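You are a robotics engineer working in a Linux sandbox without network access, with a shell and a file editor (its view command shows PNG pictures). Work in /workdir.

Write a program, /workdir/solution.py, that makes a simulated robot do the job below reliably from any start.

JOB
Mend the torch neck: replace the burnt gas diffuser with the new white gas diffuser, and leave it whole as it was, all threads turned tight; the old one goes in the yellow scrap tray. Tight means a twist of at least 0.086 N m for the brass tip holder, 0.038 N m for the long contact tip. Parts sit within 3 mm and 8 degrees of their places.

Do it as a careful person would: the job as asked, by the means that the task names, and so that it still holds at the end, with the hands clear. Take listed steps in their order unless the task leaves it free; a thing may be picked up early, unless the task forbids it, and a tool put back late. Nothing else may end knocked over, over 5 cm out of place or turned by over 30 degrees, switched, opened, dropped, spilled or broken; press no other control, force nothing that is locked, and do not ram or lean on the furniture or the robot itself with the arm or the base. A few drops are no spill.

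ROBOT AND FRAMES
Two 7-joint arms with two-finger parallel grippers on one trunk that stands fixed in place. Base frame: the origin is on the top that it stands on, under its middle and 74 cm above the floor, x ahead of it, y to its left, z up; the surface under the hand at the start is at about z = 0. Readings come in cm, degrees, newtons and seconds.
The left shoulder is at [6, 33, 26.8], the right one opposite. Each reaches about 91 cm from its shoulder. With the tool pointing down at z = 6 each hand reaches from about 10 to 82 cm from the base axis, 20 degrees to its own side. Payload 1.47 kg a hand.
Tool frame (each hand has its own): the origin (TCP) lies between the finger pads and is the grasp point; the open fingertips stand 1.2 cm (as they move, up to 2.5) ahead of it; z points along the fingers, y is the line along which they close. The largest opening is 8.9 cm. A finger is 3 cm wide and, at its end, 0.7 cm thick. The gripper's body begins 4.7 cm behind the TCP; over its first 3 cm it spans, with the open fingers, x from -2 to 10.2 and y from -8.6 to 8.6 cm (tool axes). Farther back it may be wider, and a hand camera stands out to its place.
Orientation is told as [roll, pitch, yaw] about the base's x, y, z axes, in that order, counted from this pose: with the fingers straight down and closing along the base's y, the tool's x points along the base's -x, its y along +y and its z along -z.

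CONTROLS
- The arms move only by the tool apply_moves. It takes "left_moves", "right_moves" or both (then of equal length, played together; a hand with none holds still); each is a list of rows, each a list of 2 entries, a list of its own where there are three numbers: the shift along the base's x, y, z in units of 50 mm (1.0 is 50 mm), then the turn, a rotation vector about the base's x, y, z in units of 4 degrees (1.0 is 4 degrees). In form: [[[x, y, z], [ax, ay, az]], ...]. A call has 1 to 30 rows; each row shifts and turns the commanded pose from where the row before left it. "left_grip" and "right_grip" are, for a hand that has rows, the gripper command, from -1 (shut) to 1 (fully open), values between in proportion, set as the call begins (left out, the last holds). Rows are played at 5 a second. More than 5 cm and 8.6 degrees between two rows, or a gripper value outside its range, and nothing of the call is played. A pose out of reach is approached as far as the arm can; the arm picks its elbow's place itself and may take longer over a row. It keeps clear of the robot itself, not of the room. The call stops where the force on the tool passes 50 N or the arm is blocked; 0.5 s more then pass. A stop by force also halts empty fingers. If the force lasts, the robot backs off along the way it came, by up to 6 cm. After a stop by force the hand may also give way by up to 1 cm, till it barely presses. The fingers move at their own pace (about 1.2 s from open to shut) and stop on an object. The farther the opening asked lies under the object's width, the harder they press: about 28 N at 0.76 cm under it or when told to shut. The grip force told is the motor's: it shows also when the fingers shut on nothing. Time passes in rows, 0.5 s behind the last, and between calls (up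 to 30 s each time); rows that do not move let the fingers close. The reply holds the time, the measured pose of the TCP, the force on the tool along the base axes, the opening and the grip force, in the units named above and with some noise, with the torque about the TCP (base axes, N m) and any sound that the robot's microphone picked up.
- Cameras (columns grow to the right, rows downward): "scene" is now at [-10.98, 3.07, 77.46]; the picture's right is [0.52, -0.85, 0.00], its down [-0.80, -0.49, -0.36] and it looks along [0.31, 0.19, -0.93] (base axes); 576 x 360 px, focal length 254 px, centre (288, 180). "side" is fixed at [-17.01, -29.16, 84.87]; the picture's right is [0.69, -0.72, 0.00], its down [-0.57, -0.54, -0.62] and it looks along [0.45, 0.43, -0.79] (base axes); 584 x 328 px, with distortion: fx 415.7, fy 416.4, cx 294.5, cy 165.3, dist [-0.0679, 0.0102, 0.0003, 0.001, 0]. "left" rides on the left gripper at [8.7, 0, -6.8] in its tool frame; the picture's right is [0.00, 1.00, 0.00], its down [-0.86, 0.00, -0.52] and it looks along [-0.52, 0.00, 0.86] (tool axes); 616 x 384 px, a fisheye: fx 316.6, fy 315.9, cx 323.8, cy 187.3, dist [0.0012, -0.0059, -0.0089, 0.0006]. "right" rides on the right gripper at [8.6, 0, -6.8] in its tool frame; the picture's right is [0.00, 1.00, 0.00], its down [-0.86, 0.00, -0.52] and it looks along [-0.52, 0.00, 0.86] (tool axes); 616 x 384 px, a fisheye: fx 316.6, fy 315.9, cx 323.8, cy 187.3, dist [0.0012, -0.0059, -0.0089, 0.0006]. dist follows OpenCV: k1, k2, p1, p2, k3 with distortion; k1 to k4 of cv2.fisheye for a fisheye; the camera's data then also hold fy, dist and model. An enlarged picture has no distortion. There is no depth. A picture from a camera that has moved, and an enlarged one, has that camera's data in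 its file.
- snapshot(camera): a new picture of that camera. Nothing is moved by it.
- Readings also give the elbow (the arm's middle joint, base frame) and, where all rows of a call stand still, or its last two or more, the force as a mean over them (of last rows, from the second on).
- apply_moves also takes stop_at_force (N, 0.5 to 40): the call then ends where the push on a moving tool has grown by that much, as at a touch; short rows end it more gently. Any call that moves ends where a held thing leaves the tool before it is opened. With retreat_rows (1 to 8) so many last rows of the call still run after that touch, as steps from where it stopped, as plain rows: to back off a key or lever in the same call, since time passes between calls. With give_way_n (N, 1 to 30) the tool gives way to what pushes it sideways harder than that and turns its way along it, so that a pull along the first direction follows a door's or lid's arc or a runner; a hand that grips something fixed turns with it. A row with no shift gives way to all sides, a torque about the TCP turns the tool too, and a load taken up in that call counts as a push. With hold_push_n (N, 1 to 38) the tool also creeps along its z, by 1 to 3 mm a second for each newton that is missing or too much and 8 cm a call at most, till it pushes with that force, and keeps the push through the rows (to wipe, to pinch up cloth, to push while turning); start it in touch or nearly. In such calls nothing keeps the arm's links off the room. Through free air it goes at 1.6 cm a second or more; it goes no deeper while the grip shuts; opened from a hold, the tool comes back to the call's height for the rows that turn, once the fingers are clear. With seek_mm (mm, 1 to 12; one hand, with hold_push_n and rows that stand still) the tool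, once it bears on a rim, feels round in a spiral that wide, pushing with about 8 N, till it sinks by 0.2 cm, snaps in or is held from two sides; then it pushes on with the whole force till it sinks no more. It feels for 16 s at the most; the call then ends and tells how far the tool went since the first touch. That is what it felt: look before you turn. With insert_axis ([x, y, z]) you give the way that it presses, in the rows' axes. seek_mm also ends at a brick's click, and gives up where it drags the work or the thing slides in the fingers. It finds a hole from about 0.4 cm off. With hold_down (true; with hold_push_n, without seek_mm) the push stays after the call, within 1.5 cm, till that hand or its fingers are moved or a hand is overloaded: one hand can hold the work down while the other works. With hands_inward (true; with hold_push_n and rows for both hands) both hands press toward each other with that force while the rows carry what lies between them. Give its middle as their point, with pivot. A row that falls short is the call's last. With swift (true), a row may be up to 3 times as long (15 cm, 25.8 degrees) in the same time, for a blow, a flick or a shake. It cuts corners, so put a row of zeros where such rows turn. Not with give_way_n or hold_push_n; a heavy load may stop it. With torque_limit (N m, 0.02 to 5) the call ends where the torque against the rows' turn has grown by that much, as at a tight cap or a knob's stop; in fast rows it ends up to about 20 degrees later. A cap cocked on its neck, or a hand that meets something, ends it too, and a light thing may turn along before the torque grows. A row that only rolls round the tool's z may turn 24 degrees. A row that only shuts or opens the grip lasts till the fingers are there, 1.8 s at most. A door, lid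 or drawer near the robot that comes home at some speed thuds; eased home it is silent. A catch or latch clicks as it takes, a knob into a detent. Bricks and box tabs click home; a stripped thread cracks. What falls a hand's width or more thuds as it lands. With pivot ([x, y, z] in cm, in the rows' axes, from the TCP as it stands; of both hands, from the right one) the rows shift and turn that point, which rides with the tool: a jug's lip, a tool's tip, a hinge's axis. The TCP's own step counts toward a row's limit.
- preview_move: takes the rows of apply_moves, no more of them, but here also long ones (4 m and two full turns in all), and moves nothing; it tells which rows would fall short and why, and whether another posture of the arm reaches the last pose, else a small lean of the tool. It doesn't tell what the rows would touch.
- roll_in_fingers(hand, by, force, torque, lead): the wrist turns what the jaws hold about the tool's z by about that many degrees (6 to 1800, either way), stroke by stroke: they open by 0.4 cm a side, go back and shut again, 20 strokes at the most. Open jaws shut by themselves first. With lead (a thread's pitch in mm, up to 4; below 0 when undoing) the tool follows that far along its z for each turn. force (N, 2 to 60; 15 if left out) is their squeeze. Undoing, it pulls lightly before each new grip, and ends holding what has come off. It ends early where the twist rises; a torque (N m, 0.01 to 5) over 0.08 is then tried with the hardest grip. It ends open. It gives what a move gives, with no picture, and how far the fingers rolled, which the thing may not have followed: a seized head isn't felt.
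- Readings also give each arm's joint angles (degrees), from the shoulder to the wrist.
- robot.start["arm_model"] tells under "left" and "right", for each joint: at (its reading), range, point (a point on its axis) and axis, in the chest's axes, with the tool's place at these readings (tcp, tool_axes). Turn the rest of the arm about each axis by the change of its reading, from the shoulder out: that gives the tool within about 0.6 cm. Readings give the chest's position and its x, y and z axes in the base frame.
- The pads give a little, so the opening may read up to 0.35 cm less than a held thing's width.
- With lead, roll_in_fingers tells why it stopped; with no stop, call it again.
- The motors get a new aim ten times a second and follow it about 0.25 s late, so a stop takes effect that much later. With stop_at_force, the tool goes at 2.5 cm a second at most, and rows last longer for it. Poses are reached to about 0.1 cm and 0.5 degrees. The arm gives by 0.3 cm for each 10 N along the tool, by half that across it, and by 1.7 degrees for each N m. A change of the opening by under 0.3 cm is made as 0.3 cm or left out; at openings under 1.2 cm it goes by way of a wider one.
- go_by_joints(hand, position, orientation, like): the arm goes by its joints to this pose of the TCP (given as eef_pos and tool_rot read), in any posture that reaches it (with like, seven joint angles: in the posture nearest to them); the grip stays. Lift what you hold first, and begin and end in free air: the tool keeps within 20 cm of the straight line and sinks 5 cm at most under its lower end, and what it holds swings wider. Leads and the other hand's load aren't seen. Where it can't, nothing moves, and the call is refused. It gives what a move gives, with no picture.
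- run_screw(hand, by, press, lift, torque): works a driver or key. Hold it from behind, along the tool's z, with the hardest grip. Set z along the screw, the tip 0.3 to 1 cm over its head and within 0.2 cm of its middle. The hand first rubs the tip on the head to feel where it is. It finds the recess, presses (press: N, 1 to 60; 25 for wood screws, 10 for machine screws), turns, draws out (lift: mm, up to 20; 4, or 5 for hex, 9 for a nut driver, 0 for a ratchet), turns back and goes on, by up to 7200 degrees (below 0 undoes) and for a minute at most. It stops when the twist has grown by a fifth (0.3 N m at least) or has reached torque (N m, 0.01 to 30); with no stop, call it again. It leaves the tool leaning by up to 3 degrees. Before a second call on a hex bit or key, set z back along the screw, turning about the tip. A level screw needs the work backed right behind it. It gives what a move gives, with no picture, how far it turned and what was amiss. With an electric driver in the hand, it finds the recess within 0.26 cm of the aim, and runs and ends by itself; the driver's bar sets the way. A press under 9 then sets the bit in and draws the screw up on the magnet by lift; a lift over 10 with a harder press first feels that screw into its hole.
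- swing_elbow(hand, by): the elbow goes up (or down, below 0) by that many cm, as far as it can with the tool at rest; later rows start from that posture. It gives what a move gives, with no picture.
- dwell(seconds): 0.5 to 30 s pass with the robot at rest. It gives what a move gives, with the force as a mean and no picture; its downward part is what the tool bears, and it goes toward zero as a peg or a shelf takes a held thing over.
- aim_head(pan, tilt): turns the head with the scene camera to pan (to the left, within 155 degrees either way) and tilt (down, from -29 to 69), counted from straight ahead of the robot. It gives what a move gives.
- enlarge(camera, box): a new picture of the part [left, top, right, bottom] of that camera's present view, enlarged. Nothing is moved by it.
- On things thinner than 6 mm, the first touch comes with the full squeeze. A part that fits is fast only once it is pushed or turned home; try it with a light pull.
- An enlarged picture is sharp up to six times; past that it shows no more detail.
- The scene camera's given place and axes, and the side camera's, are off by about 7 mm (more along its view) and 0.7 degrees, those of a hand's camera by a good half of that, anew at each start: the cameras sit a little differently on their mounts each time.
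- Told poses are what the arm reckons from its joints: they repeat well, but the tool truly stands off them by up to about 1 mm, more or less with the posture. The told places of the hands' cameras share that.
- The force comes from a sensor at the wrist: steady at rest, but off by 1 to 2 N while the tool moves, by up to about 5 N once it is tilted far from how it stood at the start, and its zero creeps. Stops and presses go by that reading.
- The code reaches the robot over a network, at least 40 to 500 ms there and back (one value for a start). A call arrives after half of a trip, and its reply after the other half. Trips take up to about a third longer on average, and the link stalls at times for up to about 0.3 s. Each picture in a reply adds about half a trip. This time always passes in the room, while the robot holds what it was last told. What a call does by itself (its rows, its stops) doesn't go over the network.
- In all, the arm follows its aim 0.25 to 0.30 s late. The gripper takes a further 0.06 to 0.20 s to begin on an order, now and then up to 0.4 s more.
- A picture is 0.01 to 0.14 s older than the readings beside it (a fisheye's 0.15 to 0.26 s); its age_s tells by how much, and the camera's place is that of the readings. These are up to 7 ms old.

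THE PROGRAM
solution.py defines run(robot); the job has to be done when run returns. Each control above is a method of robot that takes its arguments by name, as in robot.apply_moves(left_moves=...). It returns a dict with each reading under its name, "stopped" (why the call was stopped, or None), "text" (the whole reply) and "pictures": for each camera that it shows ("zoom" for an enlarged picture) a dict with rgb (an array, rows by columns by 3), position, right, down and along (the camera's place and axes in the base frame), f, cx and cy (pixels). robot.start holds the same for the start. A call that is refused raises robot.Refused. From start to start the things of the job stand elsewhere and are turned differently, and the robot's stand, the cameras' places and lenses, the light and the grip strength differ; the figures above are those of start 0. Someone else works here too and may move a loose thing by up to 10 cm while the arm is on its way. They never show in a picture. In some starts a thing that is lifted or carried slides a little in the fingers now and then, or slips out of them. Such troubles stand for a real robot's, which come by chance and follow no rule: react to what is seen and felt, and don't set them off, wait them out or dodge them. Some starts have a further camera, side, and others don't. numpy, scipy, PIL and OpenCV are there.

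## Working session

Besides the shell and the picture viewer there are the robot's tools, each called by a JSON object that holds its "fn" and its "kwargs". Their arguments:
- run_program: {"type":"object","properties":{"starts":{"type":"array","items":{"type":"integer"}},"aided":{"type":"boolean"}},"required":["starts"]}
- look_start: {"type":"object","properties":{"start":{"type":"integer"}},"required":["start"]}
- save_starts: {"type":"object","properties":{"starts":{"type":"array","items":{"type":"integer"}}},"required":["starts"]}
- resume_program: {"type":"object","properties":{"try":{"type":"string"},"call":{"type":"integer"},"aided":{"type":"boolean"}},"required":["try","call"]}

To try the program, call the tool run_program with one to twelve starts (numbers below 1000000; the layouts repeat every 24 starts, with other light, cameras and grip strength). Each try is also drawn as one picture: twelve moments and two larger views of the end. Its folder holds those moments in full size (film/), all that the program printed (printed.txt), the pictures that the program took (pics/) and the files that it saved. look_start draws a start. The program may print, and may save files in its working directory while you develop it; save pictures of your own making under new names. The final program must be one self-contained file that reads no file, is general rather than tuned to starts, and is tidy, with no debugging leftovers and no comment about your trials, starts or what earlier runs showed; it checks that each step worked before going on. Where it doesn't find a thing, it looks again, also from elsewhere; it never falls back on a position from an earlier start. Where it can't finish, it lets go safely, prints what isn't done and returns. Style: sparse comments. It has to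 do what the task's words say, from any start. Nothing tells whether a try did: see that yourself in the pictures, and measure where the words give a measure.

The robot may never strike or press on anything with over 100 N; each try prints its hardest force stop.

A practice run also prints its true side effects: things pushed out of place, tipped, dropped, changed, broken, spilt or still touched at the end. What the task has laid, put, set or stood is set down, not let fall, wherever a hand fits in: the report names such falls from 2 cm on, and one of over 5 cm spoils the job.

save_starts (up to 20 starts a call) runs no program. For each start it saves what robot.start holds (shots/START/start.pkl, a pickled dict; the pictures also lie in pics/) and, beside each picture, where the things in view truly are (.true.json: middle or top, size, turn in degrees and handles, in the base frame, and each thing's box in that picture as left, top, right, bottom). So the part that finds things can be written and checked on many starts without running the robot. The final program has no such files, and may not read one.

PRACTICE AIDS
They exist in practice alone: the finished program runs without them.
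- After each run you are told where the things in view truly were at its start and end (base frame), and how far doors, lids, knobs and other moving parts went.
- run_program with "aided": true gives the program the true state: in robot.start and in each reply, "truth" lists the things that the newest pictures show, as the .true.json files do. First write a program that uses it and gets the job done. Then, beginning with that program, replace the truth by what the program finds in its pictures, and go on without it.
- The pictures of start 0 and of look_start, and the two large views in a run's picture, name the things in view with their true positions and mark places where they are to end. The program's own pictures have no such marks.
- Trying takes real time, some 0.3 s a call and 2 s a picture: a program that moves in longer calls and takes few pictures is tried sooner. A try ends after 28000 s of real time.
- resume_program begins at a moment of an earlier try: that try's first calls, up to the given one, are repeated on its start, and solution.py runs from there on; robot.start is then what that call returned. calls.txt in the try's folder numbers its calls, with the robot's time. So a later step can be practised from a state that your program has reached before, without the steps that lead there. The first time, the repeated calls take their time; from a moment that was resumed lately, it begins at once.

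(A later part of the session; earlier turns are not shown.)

{"fn": "run_program", "kwargs": {"starts": [1008,1009,1010,1011,1012,1013,1014,1015,1016,1017,1018,1019]}}

```text
start 1008: the program ran to its end; ended at 687 s after 312 calls; force stops 0; side effects: none; picture: runs/038_start1008/film.png
truly, at the start (base frame, cm): white gas diffuser middle [29.0, 26.3, 1.9], turned -94.0 degrees; long contact tip middle [24.5, 8.0, 12.9], turned -90.0 degrees; push-on nozzle middle [24.5, 8.0, 10.5], turned -90.0 degrees; scrap tray top [23.8, -7.9, 0.4], turned -64.0 degrees; leaflet middle [50.6, 2.8, 12.8], turned -81.0 degrees; spares board middle [29.0, 26.3, 0.9], turned -94.0 degrees; torch neck stand middle [24.5, 8.0, 5.6], turned -90.0 degrees; yellow scrap tray middle [23.8, -7.9, 1.4], turned -64.0 degrees
truly, at the end (base frame, cm): white gas diffuser middle [24.5, 8.0, 8.7], turned -78.0 degrees; long contact tip middle [24.5, 8.0, 12.9], turned -62.0 degrees; push-on nozzle middle [24.5, 8.0, 10.5], turned -89.0 degrees; burnt gas diffuser middle [23.7, -7.8, 1.4], turned -120.0 degrees; scrap tray top [23.8, -7.8, 0.4], turned -64.0 degrees; yellow scrap tray middle [23.8, -7.8, 1.4], turned -64.0 degrees; torch neck stand middle [24.5, 8.0, 5.6], turned -90.0 degrees; leaflet middle [50.6, 2.8, 12.8], turned -81.0 degrees; orange spatter blanket middle [24.4, 58.9, 2.3], its own corners [[22.6, 60.0, 0.1], [19.7, 45.6, 2.7], [24.0, 57.9, 6.7], [31.9, 74.5, 0.6]], 24% lying open; blanket weight middle [32.3, 78.5, 2.3], turned -90.0 degrees; blanket weight middle [25.1, 79.3, 2.3], turned -90.0 degrees; blanket weight middle [17.8, 78.5, 2.3], turned -90.0 degrees
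Done: the new diffuser is in the neck and the burnt one in the tray.

start 1009: the program ran to its end; ended at 1015 s after 481 calls; force stops 0; side effects: none; picture: runs/038_start1009/film.png
truly, at the start (base frame, cm): white gas diffuser middle [28.6, 15.2, 1.9], turned -93.0 degrees; long contact tip middle [24.5, -2.0, 12.9], turned -90.0 degrees; push-on nozzle middle [24.5, -2.0, 10.5], turned -90.0 degrees; scrap tray top [25.9, -17.6, 0.4], turned -110.0 degrees; leaflet middle [48.4, -2.9, 12.8], turned -86.0 degrees; spares board middle [28.6, 15.2, 0.9], turned -93.0 degrees; yellow scrap tray middle [25.9, -17.6, 1.4], turned -110.0 degrees; torch neck stand middle [24.5, -2.0, 5.6], turned -90.0 degrees; contact tip box middle [53.5, 30.0, 1.4], turned -90.0 degrees; gas nozzle box middle [61.5, 30.0, 1.8], turned -90.0 degrees
truly, at the end (base frame, cm): white gas diffuser middle [24.5, -1.9, 8.7], turned -80.0 degrees; long contact tip middle [24.5, -2.0, 12.9], turned -93.0 degrees; push-on nozzle middle [24.5, -1.9, 10.5], turned -86.0 degrees; burnt gas diffuser middle [25.8, -17.6, 1.4], turned -131.0 degrees; scrap tray top [25.9, -17.6, 0.4], turned -110.0 degrees; yellow scrap tray middle [25.9, -17.6, 1.4], turned -110.0 degrees; torch neck stand middle [24.5, -2.0, 5.6], turned -90.0 degrees; leaflet middle [48.4, -2.9, 12.8], turned -86.0 degrees; blanket weight middle [32.3, 68.5, 2.3], turned -90.0 degrees; blanket weight middle [25.1, 69.3, 2.3], turned -90.0 degrees; blanket weight middle [17.8, 68.5, 2.3], turned -90.0 degrees; weight rack middle [21.5, 77.5, 0.9], turned -90.0 degrees; orange spatter blanket middle [24.5, 48.9, 2.3], its own corners [[22.6, 50.0, 0.1], [19.7, 35.6, 2.7], [24.0, 47.9,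 6.7], [31.9, 64.5, 0.6]], 24% lying open; spares board middle [28.6, 15.2, 0.9], turned -93.0 degrees; blanket weight middle [10.6, 69.3, 2.3], turned -90.0 degrees
Trying again: the washer slipped out of the fingers.
Trying again: the washer slipped out of the fingers.
Done: the new diffuser is in the neck and the burnt one in the tray.

start 1010: the program ran to its end; ended at 696 s after 323 calls; force stops 0; side effects: none; picture: runs/038_start1010/film.png
truly, at the start (base frame, cm): white gas diffuser middle [25.1, 10.3, 1.9], turned -111.0 degrees; long contact tip middle [24.5, -7.0, 12.9], turned -90.0 degrees; push-on nozzle middle [24.5, -7.0, 10.5], turned -90.0 degrees; scrap tray top [23.5, -28.0, 0.4], turned -111.0 degrees; leaflet middle [49.5, -11.5, 12.8], turned -84.0 degrees; spares board middle [25.1, 10.3, 0.9], turned -111.0 degrees; torch neck stand middle [24.5, -7.0, 5.6], turned -90.0 degrees; yellow scrap tray middle [23.5, -28.0, 1.4], turned -111.0 degrees; contact tip box middle [53.5, 25.0, 1.4], turned -90.0 degrees; gas nozzle box middle [61.5, 25.0, 1.8], turned -90.0 degrees
truly, at the end (base frame, cm): white gas diffuser middle [24.5, -7.0, 8.7], turned -103.0 degrees; long contact tip middle [24.5, -7.0, 12.9], turned -13.0 degrees; push-on nozzle middle [24.5, -7.0, 10.5], turned -90.0 degrees; burnt gas diffuser middle [25.9, -27.3, 1.4], turned -119.0 degrees; scrap tray top [23.5, -27.9, 0.4], turned -111.0 degrees; yellow scrap tray middle [23.5, -27.9, 1.4], turned -111.0 degrees; leaflet middle [49.5, -11.5, 12.8], turned -84.0 degrees; torch neck stand middle [24.5, -7.0, 5.6], turned -90.0 degrees; blanket weight middle [32.4, 63.5, 2.3], turned -90.0 degrees; blanket weight middle [25.1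, 64.3, 2.3], turned -90.0 degrees; blanket weight middle [17.9, 63.5, 2.3], turned -90.0 degrees; weight rack middle [21.5, 72.5, 0.9], turned -90.0 degrees; orange spatter blanket middle [24.5, 43.9, 2.3], its own corners [[22.6, 45.0, 0.1], [19.7, 30.6, 2.7], [24.0, 42.9, 6.7], [31.9, 59.5, 0.6]], 24% lying open
Done: the new diffuser is in the neck and the burnt one in the tray.

start 1011: the program ran to its end; ended at 645 s after 335 calls; force stops 0; side effects: none; picture: runs/038_start1011/film.png
truly, at the start (base frame, cm): white gas diffuser middle [26.0, 25.8, 1.9], turned -79.0 degrees; long contact tip middle [24.5, 8.0, 12.9], turned -90.0 degrees; push-on nozzle middle [24.5, 8.0, 10.5], turned -90.0 degrees; scrap tray top [23.8, -8.2, 0.4], turned -91.0 degrees; leaflet middle [49.9, 8.5, 12.8], turned -83.0 degrees; torch neck stand middle [24.5, 8.0, 5.6], turned -90.0 degrees; yellow scrap tray middle [23.8, -8.2, 1.4], turned -91.0 degrees; contact tip box middle [53.5, 40.0, 1.4], turned -90.0 degrees
truly, at the end (base frame, cm): white gas diffuser middle [24.5, 8.1, 8.7], turned -51.0 degrees; long contact tip middle [24.5, 8.0, 12.9], turned -62.0 degrees; push-on nozzle middle [24.5, 8.0, 10.5], turned -89.0 degrees; burnt gas diffuser middle [23.9, -8.3, 1.4], turned -121.0 degrees; scrap tray top [23.8, -8.2, 0.4], turned -91.0 degrees; yellow scrap tray middle [23.8, -8.2, 1.4], turned -91.0 degrees; torch neck stand middle [24.5, 8.0, 5.6], turned -90.0 degrees; leaflet middle [49.9, 8.5, 12.8], turned -83.0 degrees; orange spatter blanket middle [24.5, 58.9, 2.3], its own corners [[22.6, 60.0, 0.1], [19.7, 45.6, 2.7], [24.0, 57.9, 6.7], [31.9, 74.5, 0.6]], 24% lying open; blanket weight middle [32.4, 78.5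, 2.3], turned -90.0 degrees; blanket weight middle [25.1, 79.3, 2.3], turned -90.0 degrees; blanket weight middle [17.9, 78.5, 2.3], turned -90.0 degrees
Done: the new diffuser is in the neck and the burnt one in the tray.

start 1012: the program ran to its end; ended at 726 s after 346 calls; force stops 0; side effects: none; picture: runs/038_start1012/film.png
truly, at the start (base frame, cm): white gas diffuser middle [26.3, 14.5, 1.9], turned -109.0 degrees; long contact tip middle [24.5, -2.0, 12.9], turned -90.0 degrees; push-on nozzle middle [24.5, -2.0, 10.5], turned -90.0 degrees; scrap tray top [25.4, -20.0, 0.4], turned -97.0 degrees; leaflet middle [50.3, -3.1, 12.8], turned -103.0 degrees; yellow scrap tray middle [25.4, -20.0, 1.4], turned -97.0 degrees; spares board middle [26.3, 14.5, 0.9], turned -109.0 degrees; torch neck stand middle [24.5, -2.0, 5.6], turned -90.0 degrees; contact tip box middle [53.5, 30.0, 1.4], turned -90.0 degrees
truly, at the end (base frame, cm): white gas diffuser middle [24.5, -2.1, 8.7], turned -97.0 degrees; long contact tip middle [24.5, -2.0, 12.9], turned -40.0 degrees; push-on nozzle middle [24.5, -2.0, 10.5], turned -86.0 degrees; burnt gas diffuser middle [25.4, -20.3, 1.4], turned -134.0 degrees; scrap tray top [25.4, -20.0, 0.4], turned -97.0 degrees; yellow scrap tray middle [25.4, -20.0, 1.4], turned -97.0 degrees; torch neck stand middle [24.5, -2.0, 5.6], turned -90.0 degrees; leaflet middle [50.3, -3.1, 12.8], turned -103.0 degrees; blanket weight middle [32.3, 68.5, 2.3], turned -90.0 degrees; blanket weight middle [25.1, 69.3, 2.3], turned -90.0 degrees; blanket weight middle [17.8, 68.5, 2.3], turned -90.0 degrees; weight rack middle [21.5, 77.5, 0.9], turned -90.0 degrees; orange spatter blanket middle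 [24.5, 48.9, 2.3], its own corners [[22.6, 50.0, 0.1], [19.7, 35.6, 2.7], [24.0, 47.9, 6.7], [31.9, 64.5, 0.6]], 24% lying open
Done: the new diffuser is in the neck and the burnt one in the tray.

start 1013: the program ran to its end; ended at 856 s after 349 calls; force stops 0; side effects: none; picture: runs/038_start1013/film.png
truly, at the start (base frame, cm): white gas diffuser middle [24.4, 25.2, 1.9], turned -120.0 degrees; long contact tip middle [24.5, 8.0, 12.9], turned -90.0 degrees; push-on nozzle middle [24.5, 8.0, 10.5], turned -90.0 degrees; scrap tray top [23.6, -11.7, 0.4], turned -51.0 degrees; leaflet middle [46.4, 9.4, 12.8], turned -94.0 degrees; spares board middle [24.4, 25.2, 0.9], turned -120.0 degrees; contact tip box middle [53.5, 40.0, 1.4], turned -90.0 degrees; torch neck stand middle [24.5, 8.0, 5.6], turned -90.0 degrees; gas nozzle box middle [61.5, 40.0, 1.8], turned -90.0 degrees; yellow scrap tray middle [23.6, -11.7, 1.4], turned -51.0 degrees
truly, at the end (base frame, cm): white gas diffuser middle [24.5, 8.1, 8.7], turned -109.0 degrees; long contact tip middle [24.5, 8.0, 12.9], turned -55.0 degrees; push-on nozzle middle [24.6, 8.0, 10.5], turned -89.0 degrees; burnt gas diffuser middle [23.5, -11.7, 1.4], turned -125.0 degrees; scrap tray top [23.6, -11.7, 0.4], turned -51.0 degrees; yellow scrap tray middle [23.6, -11.7, 1.4], turned -51.0 degrees; torch neck stand middle [24.5, 8.0, 5.6], turned -90.0 degrees; leaflet middle [46.4, 9.4, 12.8], turned -94.0 degrees; orange spatter blanket middle [24.5, 58.9, 2.3], its own corners [[22.6, 60.0, 0.1], [19.7, 45.6, 2.7], [24.0, 57.9, 6.7], [31.9, 74.5, 0.6]], 24% lying open; blanket weight middle [32.4, 78.5, 2.3], turned -90.0 degrees; blanket weight middle [25.1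, 79.3, 2.3], turned -90.0 degrees; blanket weight middle [17.9, 78.5, 2.3], turned -90.0 degrees
Done: the new diffuser is in the neck and the burnt one in the tray.

start 1014: the program ran to its end; ended at 628 s after 333 calls; force stops 0; side effects: none; picture: runs/038_start1014/film.png
truly, at the start (base frame, cm): white gas diffuser middle [23.4, 17.0, 1.9], turned -124.0 degrees; long contact tip middle [24.5, -2.0, 12.9], turned -90.0 degrees; push-on nozzle middle [24.5, -2.0, 10.5], turned -90.0 degrees; scrap tray top [26.1, -20.2, 0.4], turned -92.0 degrees; leaflet middle [49.4, -1.7, 12.8], turned -107.0 degrees; yellow scrap tray middle [26.1, -20.2, 1.4], turned -92.0 degrees; torch neck stand middle [24.5, -2.0, 5.6], turned -90.0 degrees; spares board middle [23.4, 17.0, 0.9], turned -124.0 degrees
truly, at the end (base frame, cm): white gas diffuser middle [24.5, -2.0, 8.7], turned -115.0 degrees; long contact tip middle [24.5, -2.0, 12.9], turned -83.0 degrees; push-on nozzle middle [24.5, -1.9, 10.5], turned -117.0 degrees; burnt gas diffuser middle [26.0, -20.3, 1.4], turned -136.0 degrees; scrap tray top [26.1, -20.2, 0.4], turned -92.0 degrees; yellow scrap tray middle [26.1, -20.2, 1.4], turned -92.0 degrees; torch neck stand middle [24.5, -2.0, 5.6], turned -90.0 degrees; leaflet middle [49.4, -1.7, 12.8], turned -107.0 degrees; blanket weight middle [32.3, 68.5, 2.3], turned -90.0 degrees; blanket weight middle [25.1, 69.3, 2.3], turned -90.0 degrees; blanket weight middle [17.8, 68.5, 2.3], turned -90.0 degrees; weight rack middle [21.5, 77.5, 0.9], turned -90.0 degrees; orange spatter blanket middle [24.5, 48.9, 2.3], its own corners [[22.6, 50.0, 0.1], [19.7, 35.6, 2.7], [24.0, 47.9, 6.7], [31.9, 64.5, 0.6]], 24%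 lying open; blanket weight middle [10.6, 69.3, 2.3], turned -90.0 degrees
Done: the new diffuser is in the neck and the burnt one in the tray.

start 1015: the program ran to its end; ended at 821 s after 394 calls; force stops 0; side effects: none; picture: runs/038_start1015/film.png
truly, at the start (base frame, cm): white gas diffuser middle [25.0, 17.2, 1.9], turned -55.0 degrees; long contact tip middle [24.5, -2.0, 12.9], turned -90.0 degrees; push-on nozzle middle [24.5, -2.0, 10.5], turned -90.0 degrees; scrap tray top [23.4, -24.3, 0.4], turned -88.0 degrees; leaflet middle [49.6, -0.7, 12.8], turned -89.0 degrees; torch neck stand middle [24.5, -2.0, 5.6], turned -90.0 degrees; spares board middle [25.0, 17.2, 0.9], turned -55.0 degrees; yellow scrap tray middle [23.4, -24.3, 1.4], turned -88.0 degrees; contact tip box middle [53.5, 30.0, 1.4], turned -90.0 degrees
truly, at the end (base frame, cm): white gas diffuser middle [24.5, -2.0, 8.7], turned -63.0 degrees; long contact tip middle [24.5, -2.0, 12.9], turned -23.0 degrees; push-on nozzle middle [24.5, -1.9, 10.5], turned -86.0 degrees; burnt gas diffuser middle [25.7, -23.2, 1.4], turned -82.0 degrees; scrap tray top [23.4, -24.3, 0.4], turned -88.0 degrees; yellow scrap tray middle [23.4, -24.3, 1.4], turned -88.0 degrees; torch neck stand middle [24.5, -2.0, 5.6], turned -90.0 degrees; blanket weight middle [32.3, 68.5, 2.3], turned -90.0 degrees; leaflet middle [49.6, -0.7, 12.8], turned -89.0 degrees; blanket weight middle [25.1, 69.3, 2.3], turned -90.0 degrees; blanket weight middle [17.8, 68.5, 2.3], turned -90.0 degrees; weight rack middle [21.5, 77.5, 0.9], turned -90.0 degrees; orange spatter blanket middle [24.5, 48.9, 2.3], its own corners [[22.6, 50.0, 0.1], [19.7, 35.6, 2.7], [24.0,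 47.9, 6.7], [31.9, 64.5, 0.6]], 24% lying open; blanket weight middle [10.6, 69.3, 2.3], turned -90.0 degrees
Trying again: the tip holder slipped out of the fingers.
Done: the new diffuser is in the neck and the burnt one in the tray.

start 1016: the program ran to its end; ended at 763 s after 340 calls; force stops 0; side effects: none; picture: runs/038_start1016/film.png
truly, at the start (base frame, cm): white gas diffuser middle [27.2, 12.8, 1.9], turned -82.0 degrees; long contact tip middle [24.5, -2.0, 12.9], turned -90.0 degrees; push-on nozzle middle [24.5, -2.0, 10.5], turned -90.0 degrees; scrap tray top [23.1, -20.0, 0.4], turned -110.0 degrees; leaflet middle [46.5, 3.0, 12.8], turned -92.0 degrees; spares board middle [27.2, 12.8, 0.9], turned -82.0 degrees; torch neck stand middle [24.5, -2.0, 5.6], turned -90.0 degrees; contact tip box middle [53.5, 30.0, 1.4], turned -90.0 degrees; gas nozzle box middle [61.5, 30.0, 1.8], turned -90.0 degrees; yellow scrap tray middle [23.1, -20.0, 1.4], turned -110.0 degrees
truly, at the end (base frame, cm): white gas diffuser middle [24.6, -2.0, 8.7], turned -53.0 degrees; brass tip holder middle [24.5, -2.1, 11.1], turned -64.0 degrees; long contact tip middle [24.5, -2.1, 12.9], turned -64.0 degrees; push-on nozzle middle [24.5, -2.0, 10.5], turned -116.0 degrees; burnt gas diffuser middle [23.6, -19.7, 1.4], turned -132.0 degrees; scrap tray top [23.1, -20.0, 0.4], turned -110.0 degrees; yellow scrap tray middle [23.1, -20.0, 1.4], turned -110.0 degrees; torch neck stand middle [24.5, -2.1, 5.6], turned -91.0 degrees; blanket weight middle [32.3, 68.5, 2.3], turned -90.0 degrees; leaflet middle [46.5, 3.0, 12.8], turned -92.0 degrees; blanket weight middle [25.1, 69.3, 2.3], turned -90.0 degrees; blanket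 weight middle [17.8, 68.5, 2.3], turned -90.0 degrees; weight rack middle [21.5, 77.5, 0.9], turned -90.0 degrees; orange spatter blanket middle [24.5, 48.9, 2.3], its own corners [[22.6, 50.0, 0.1], [19.7, 35.6, 2.7], [24.0, 47.9, 6.7], [31.9, 64.5, 0.6]], 24% lying open; spares board middle [27.2, 12.8, 0.9], turned -82.0 degrees
Done: the new diffuser is in the neck and the burnt one in the tray.

start 1017: the program ran to its end; ended at 908 s after 428 calls; force stops 0; side effects: none; picture: runs/038_start1017/film.png
truly, at the start (base frame, cm): white gas diffuser middle [23.7, 15.9, 1.9], turned -108.0 degrees; long contact tip middle [24.5, -2.0, 12.9], turned -90.0 degrees; push-on nozzle middle [24.5, -2.0, 10.5], turned -90.0 degrees; scrap tray top [25.2, -19.5, 0.4], turned -70.0 degrees; leaflet middle [50.4, -3.4, 12.8], turned -109.0 degrees; yellow scrap tray middle [25.2, -19.5, 1.4], turned -70.0 degrees; torch neck stand middle [24.5, -2.0, 5.6], turned -90.0 degrees; spares board middle [23.7, 15.9, 0.9], turned -108.0 degrees
truly, at the end (base frame, cm): white gas diffuser middle [24.6, -2.0, 8.7], turned -100.0 degrees; long contact tip middle [24.5, -2.0, 12.9], turned 155.0 degrees; push-on nozzle middle [24.5, -2.0, 10.5], turned -86.0 degrees; burnt gas diffuser middle [25.2, -19.7, 1.4], turned -132.0 degrees; scrap tray top [25.2, -19.5, 0.4], turned -70.0 degrees; yellow scrap tray middle [25.2, -19.5, 1.4], turned -70.0 degrees; torch neck stand middle [24.5, -2.0, 5.6], turned -90.0 degrees; leaflet middle [50.4, -3.4, 12.8], turned -109.0 degrees; blanket weight middle [32.4, 68.5, 2.3], turned -90.0 degrees; blanket weight middle [25.1, 69.3, 2.3], turned -90.0 degrees; blanket weight middle [17.9, 68.5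, 2.3], turned -90.0 degrees; weight rack middle [21.5, 77.5, 0.9], turned -90.0 degrees; orange spatter blanket middle [24.5, 48.9, 2.3], its own corners [[22.6, 50.0, 0.1], [19.7, 35.6, 2.7], [24.0, 47.9, 6.7], [31.9, 64.5, 0.6]], 24% lying open; blanket weight middle [10.6, 69.3, 2.3], turned -90.0 degrees
Trying again: the tip holder slipped out of the fingers.
Trying again: the tip holder slipped out of the fingers.
Done: the new diffuser is in the neck and the burnt one in the tray.

start 1018: the program ran to its end; ended at 595 s after 317 calls; force stops 0; side effects: none; picture: runs/038_start1018/film.png
truly, at the start (base frame, cm): white gas diffuser middle [25.6, 7.6, 1.9], turned -86.0 degrees; long contact tip middle [24.5, -7.0, 12.9], turned -90.0 degrees; push-on nozzle middle [24.5, -7.0, 10.5], turned -90.0 degrees; scrap tray top [22.3, -27.5, 0.4], turned -80.0 degrees; leaflet middle [48.3, -9.4, 12.8], turned -94.0 degrees; yellow scrap tray middle [22.3, -27.5, 1.4], turned -80.0 degrees; torch neck stand middle [24.5, -7.0, 5.6], turned -90.0 degrees; spares board middle [25.6, 7.6, 0.9], turned -86.0 degrees; contact tip box middle [53.5, 25.0, 1.4], turned -90.0 degrees
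truly, at the end (base frame, cm): white gas diffuser middle [24.6, -7.0, 8.7], turned -76.0 degrees; long contact tip middle [24.5, -7.0, 12.9], turned -44.0 degrees; push-on nozzle middle [24.5, -7.0, 10.5], turned -90.0 degrees; burnt gas diffuser middle [24.7, -26.8, 1.4], turned 124.0 degrees; scrap tray top [22.3, -27.5, 0.4], turned -80.0 degrees; yellow scrap tray middle [22.3, -27.5, 1.4], turned -80.0 degrees; torch neck stand middle [24.5, -7.0, 5.6], turned -90.0 degrees; leaflet middle [48.3, -9.4, 12.8], turned -94.0 degrees; blanket weight middle [32.4, 63.5, 2.3], turned -90.0 degrees; blanket weight middle [25.1, 64.3, 2.3], turned -90.0 degrees; blanket weight middle [17.9, 63.5, 2.3], turned -90.0 degrees; weight rack middle [21.5, 72.5, 0.9], turned -90.0 degrees; spares board middle [25.6, 7.6, 0.9], turned -86.0 degrees; orange spatter blanket middle [24.5, 43.9, 2.3], its own corners [[22.6, 45.0, 0.1], [19.7, 30.6, 2.7], [24.0, 42.9, 6.7], [31.9, 59.5, 0.6]], 24% lying open
Done: the new diffuser is in the neck and the burnt one in the tray.

start 1019: the program ran to its end; ended at 649 s after 317 calls; force stops 0; side effects: none; picture: runs/038_start1019/film.png
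truly, at the start (base frame, cm): white gas diffuser middle [28.5, 7.9, 1.9], turned -94.0 degrees; long contact tip middle [24.5, -7.0, 12.9], turned -90.0 degrees; push-on nozzle middle [24.5, -7.0, 10.5], turned -90.0 degrees; scrap tray top [24.2, -24.6, 0.4], turned -108.0 degrees; leaflet middle [50.2, -4.1, 12.8], turned -86.0 degrees; spares board middle [28.5, 7.9, 0.9], turned -94.0 degrees; torch neck stand middle [24.5, -7.0, 5.6], turned -90.0 degrees; yellow scrap tray middle [24.2, -24.6, 1.4], turned -108.0 degrees; contact tip box middle [53.5, 25.0, 1.4], turned -90.0 degrees; gas nozzle box middle [61.5, 25.0, 1.8], turned -90.0 degrees
truly, at the end (base frame, cm): white gas diffuser middle [24.6, -7.0, 8.7], turned -81.0 degrees; long contact tip middle [24.5, -7.0, 12.9], turned -43.0 degrees; push-on nozzle middle [24.5, -6.9, 10.5], turned -91.0 degrees; burnt gas diffuser middle [26.0, -23.8, 1.4], turned -140.0 degrees; scrap tray top [24.2, -24.6, 0.4], turned -108.0 degrees; yellow scrap tray middle [24.2, -24.6, 1.4], turned -108.0 degrees; torch neck stand middle [24.5, -7.0, 5.6], turned -90.0 degrees; leaflet middle [50.2, -4.1, 12.8], turned -86.0 degrees; blanket weight middle [32.4, 63.5, 2.3], turned -90.0 degrees; blanket weight middle [25.1, 64.3, 2.3], turned -90.0 degrees; blanket weight middle [17.9, 63.5, 2.3], turned -90.0 degrees; weight rack middle [21.5, 72.5, 0.9], turned -90.0 degrees; spares board middle [28.5, 7.9, 0.9], turned -94.0 degrees; orange spatter blanket middle [24.5, 43.9, 2.3], its own corners [[22.6, 45.0, 0.1], [19.7, 30.6, 2.7], [24.0, 42.9, 6.7], [31.9, 59.5, 0.6]], 24% lying open
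Done: the new diffuser is in the neck and the burnt one in the tray.
```

View /workdir/runs/038_start1016/film.png

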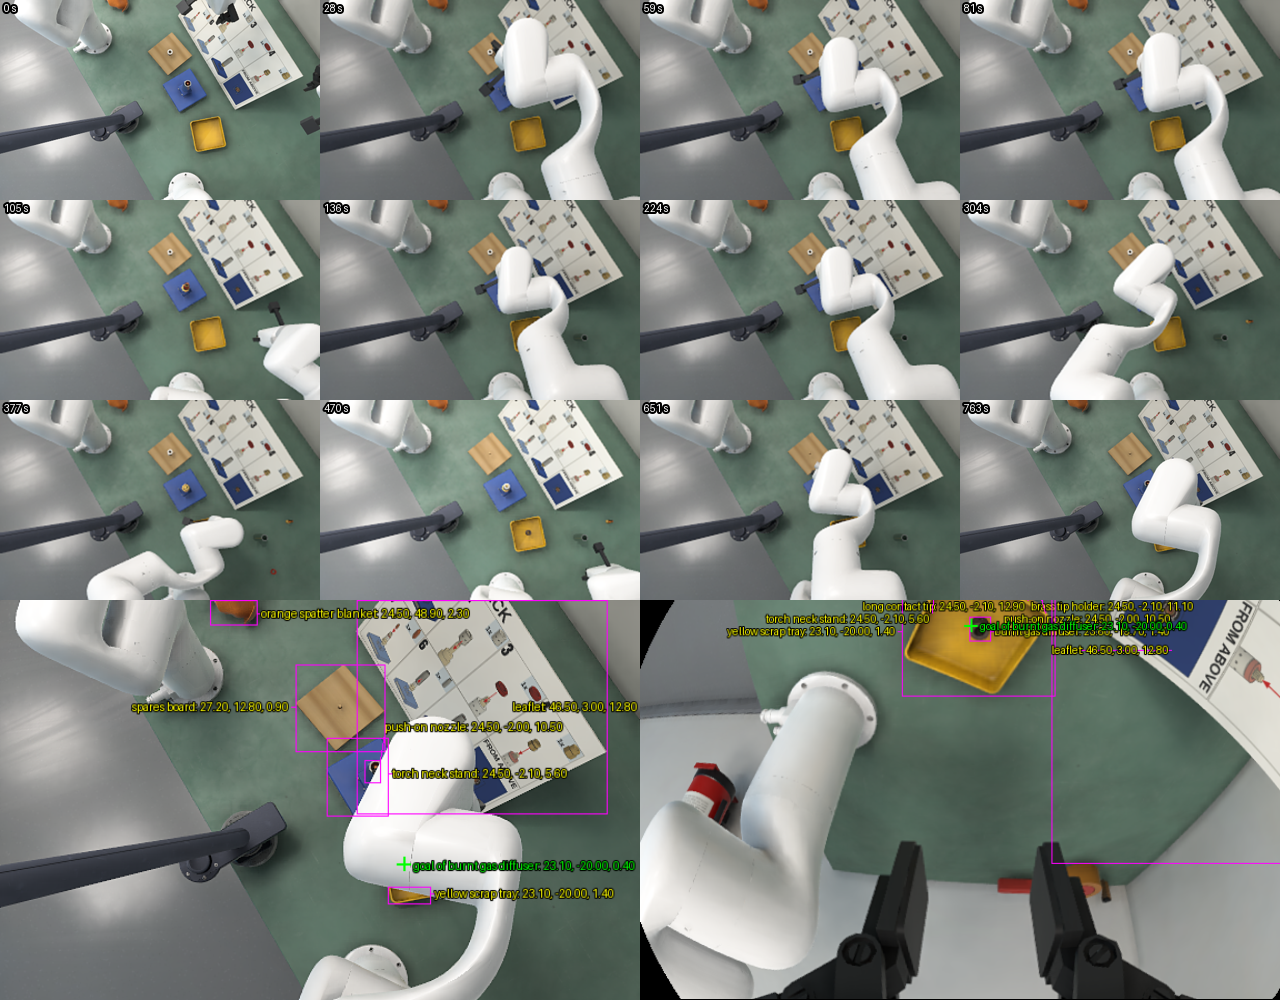

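```bash
cd /workdir && ls runs/038_start1016; grep -n "roll_in" runs/038_start1016/calls.txt | cut -c1-250; tail -5 runs/038_start1016/calls.txt | cut -c1-200; for r in runs/037_*; do grep -h "roll\|tip twist" $r/log.txt | cut -c1-330; echo; done | head -60
```

```text
calls.txt
film
film.png
pics
printed.txt
solution.py
76:76 201.5 s roll_in_fingers
92:92 259.7 s roll_in_fingers
276:276 650.6 s roll_in_fingers
336 753.7 s snapshot
337 754.6 s preview_move
338 759.4 s apply_moves
339 759.8 s enlarge
340 762.9 s apply_moves
[ 22]   roll  [ 0.019 -0.149 13.63 ] [-0.4  0.  75.4] 2.43 strokes: 7
[ 23]   roll it has come off its thread and is still held [ 0.089 -0.109 14.   ] [ 0.1  0.3 75. ] 1.53 stopped: it has come off its thread and is still held
[ 61]   roll it turns too hard, or the strokes slip, at about 0.22 N m [ 0.032 -0.138 12.94 ] [  -0.5   -0.2 -184. ] 2.43 stopped: it turns too hard, or the strokes slip, at about 0.22 N m
[ 62]   tip twist 0.07 0.99

[ 16]   roll  [-0.074 -0.134 13.36 ] [ 0.8  0.  36.2] 2.44 strokes: 6
[ 17]   roll it has come off its thread and is still held [-0.164 -0.084 13.87 ] [-0.2 -0.2 45.4] 1.52 stopped: it has come off its thread and is still held

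[ 16]   roll  [-0.088 -0.111 13.27 ] [-0.7 -0.5 39.5] 2.44 strokes: 6
[ 17]   roll it has come off its thread and is still held [-0.008 -0.101 13.89 ] [-0.1  0.1 39. ] 1.57 stopped: it has come off its thread and is still held
[ 59]   roll  [ 0.034 -0.119 12.91 ] [   0.4   -0.6 -212.8] 2.44 strokes: 9
[ 60]   roll it turns too hard, or the strokes slip, at about 0.23 N m [-0.046 -0.089 12.8  ] [ -0.2   0.  -21.5] 2.35 stopped: it turns too hard, or the strokes slip, at about 0.23 N m
[ 61]   tip twist 0.06 0.99

[ 16]   roll  [ 0.104 -0.072 13.4  ] [ 0.   0.4 35.8] 2.45 strokes: 6
[ 17]   roll it has come off its thread and is still held [ 0.114 -0.042 14.01 ] [-0.5  0.3 45.7] 1.51 stopped: it has come off its thread and is still held
[ 60]   roll it turns too hard, or the strokes slip, at about 0.22 N m [ 0.135 -0.009 12.8  ] [   0.1   -0.5 -119.9] 2.45 stopped: it turns too hard, or the strokes slip, at about 0.22 N m
[ 61]   tip twist 0.06 1.00

[ 16]   roll  [ 0.082 -0.024 13.3  ] [-0.4  0.4 39.7] 2.44 strokes: 6
[ 17]   roll it has come off its thread and is still held [ 0.082 -0.044 13.99 ] [ 0.   0.1 29.7] 1.56 stopped: it has come off its thread and is still held
[ 71]   roll it turns too hard, or the strokes slip, at about 0.22 N m [ 0.1   -0.052 12.99 ] [   0.8   -0.1 -126.3] 2.37 stopped: it turns too hard, or the strokes slip, at about 0.22 N m
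[ 72]   tip twist 0.06 0.99

[ 23]   roll  [-0.071  0.04  13.38 ] [-0.3 -0.2 38.9] 2.44 strokes: 5
[ 24]   roll it has come off its thread and is still held [-0.101 -0.08  13.92 ] [ 0.1 -0.4 39.1] 1.56 stopped: it has come off its thread and is still held
[ 75]   roll it turns too hard, or the strokes slip, at about 0.24 N m [-0.069 -0.04  12.98 ] [  -0.5    0.4 -120.5] 2.44 stopped: it turns too hard, or the strokes slip, at about 0.24 N m
[ 76]   tip twist 0.05 1.00

[ 16]   roll  [ 0.087 -0.052 13.42 ] [ 0.8 -0.6 38.3] 2.44 strokes: 6
[ 17]   roll it has come off its thread and is still held [ 0.047 -0.032 14.09 ] [ 0.3  0.  39. ] 1.57 stopped: it has come off its thread and is still held
[ 60]   roll  [ 0.041 -0.07  12.97 ] [  -0.2   -0.3 -156.1] 2.44 strokes: 9
[ 61]   roll it turns too hard, or the strokes slip, at about 0.21 N m [ 0.111 -0.01  12.93 ] [  -0.1    0.2 -121.6] 2.44 stopped: it turns too hard, or the strokes slip, at about 0.21 N m
[ 62]   tip twist 0.06 1.01

[ 16]   roll  [-0.032 -0.092 13.27 ] [-0.3  0.3 39.1] 2.44 strokes: 6
[ 17]   roll it has come off its thread and is still held [-0.002 -0.102 13.97 ] [-0.1 -0.1 39.3] 1.55 stopped: it has come off its thread and is still held
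[ 74]   roll it turns too hard, or the strokes slip, at about 0.22 N m [ 0.038 -0.122 12.94 ] [   0.     0.  -236.8] 2.37 stopped: it turns too hard, or the strokes slip, at about 0.22 N m
[ 75]   tip twist 0.06 0.99
```

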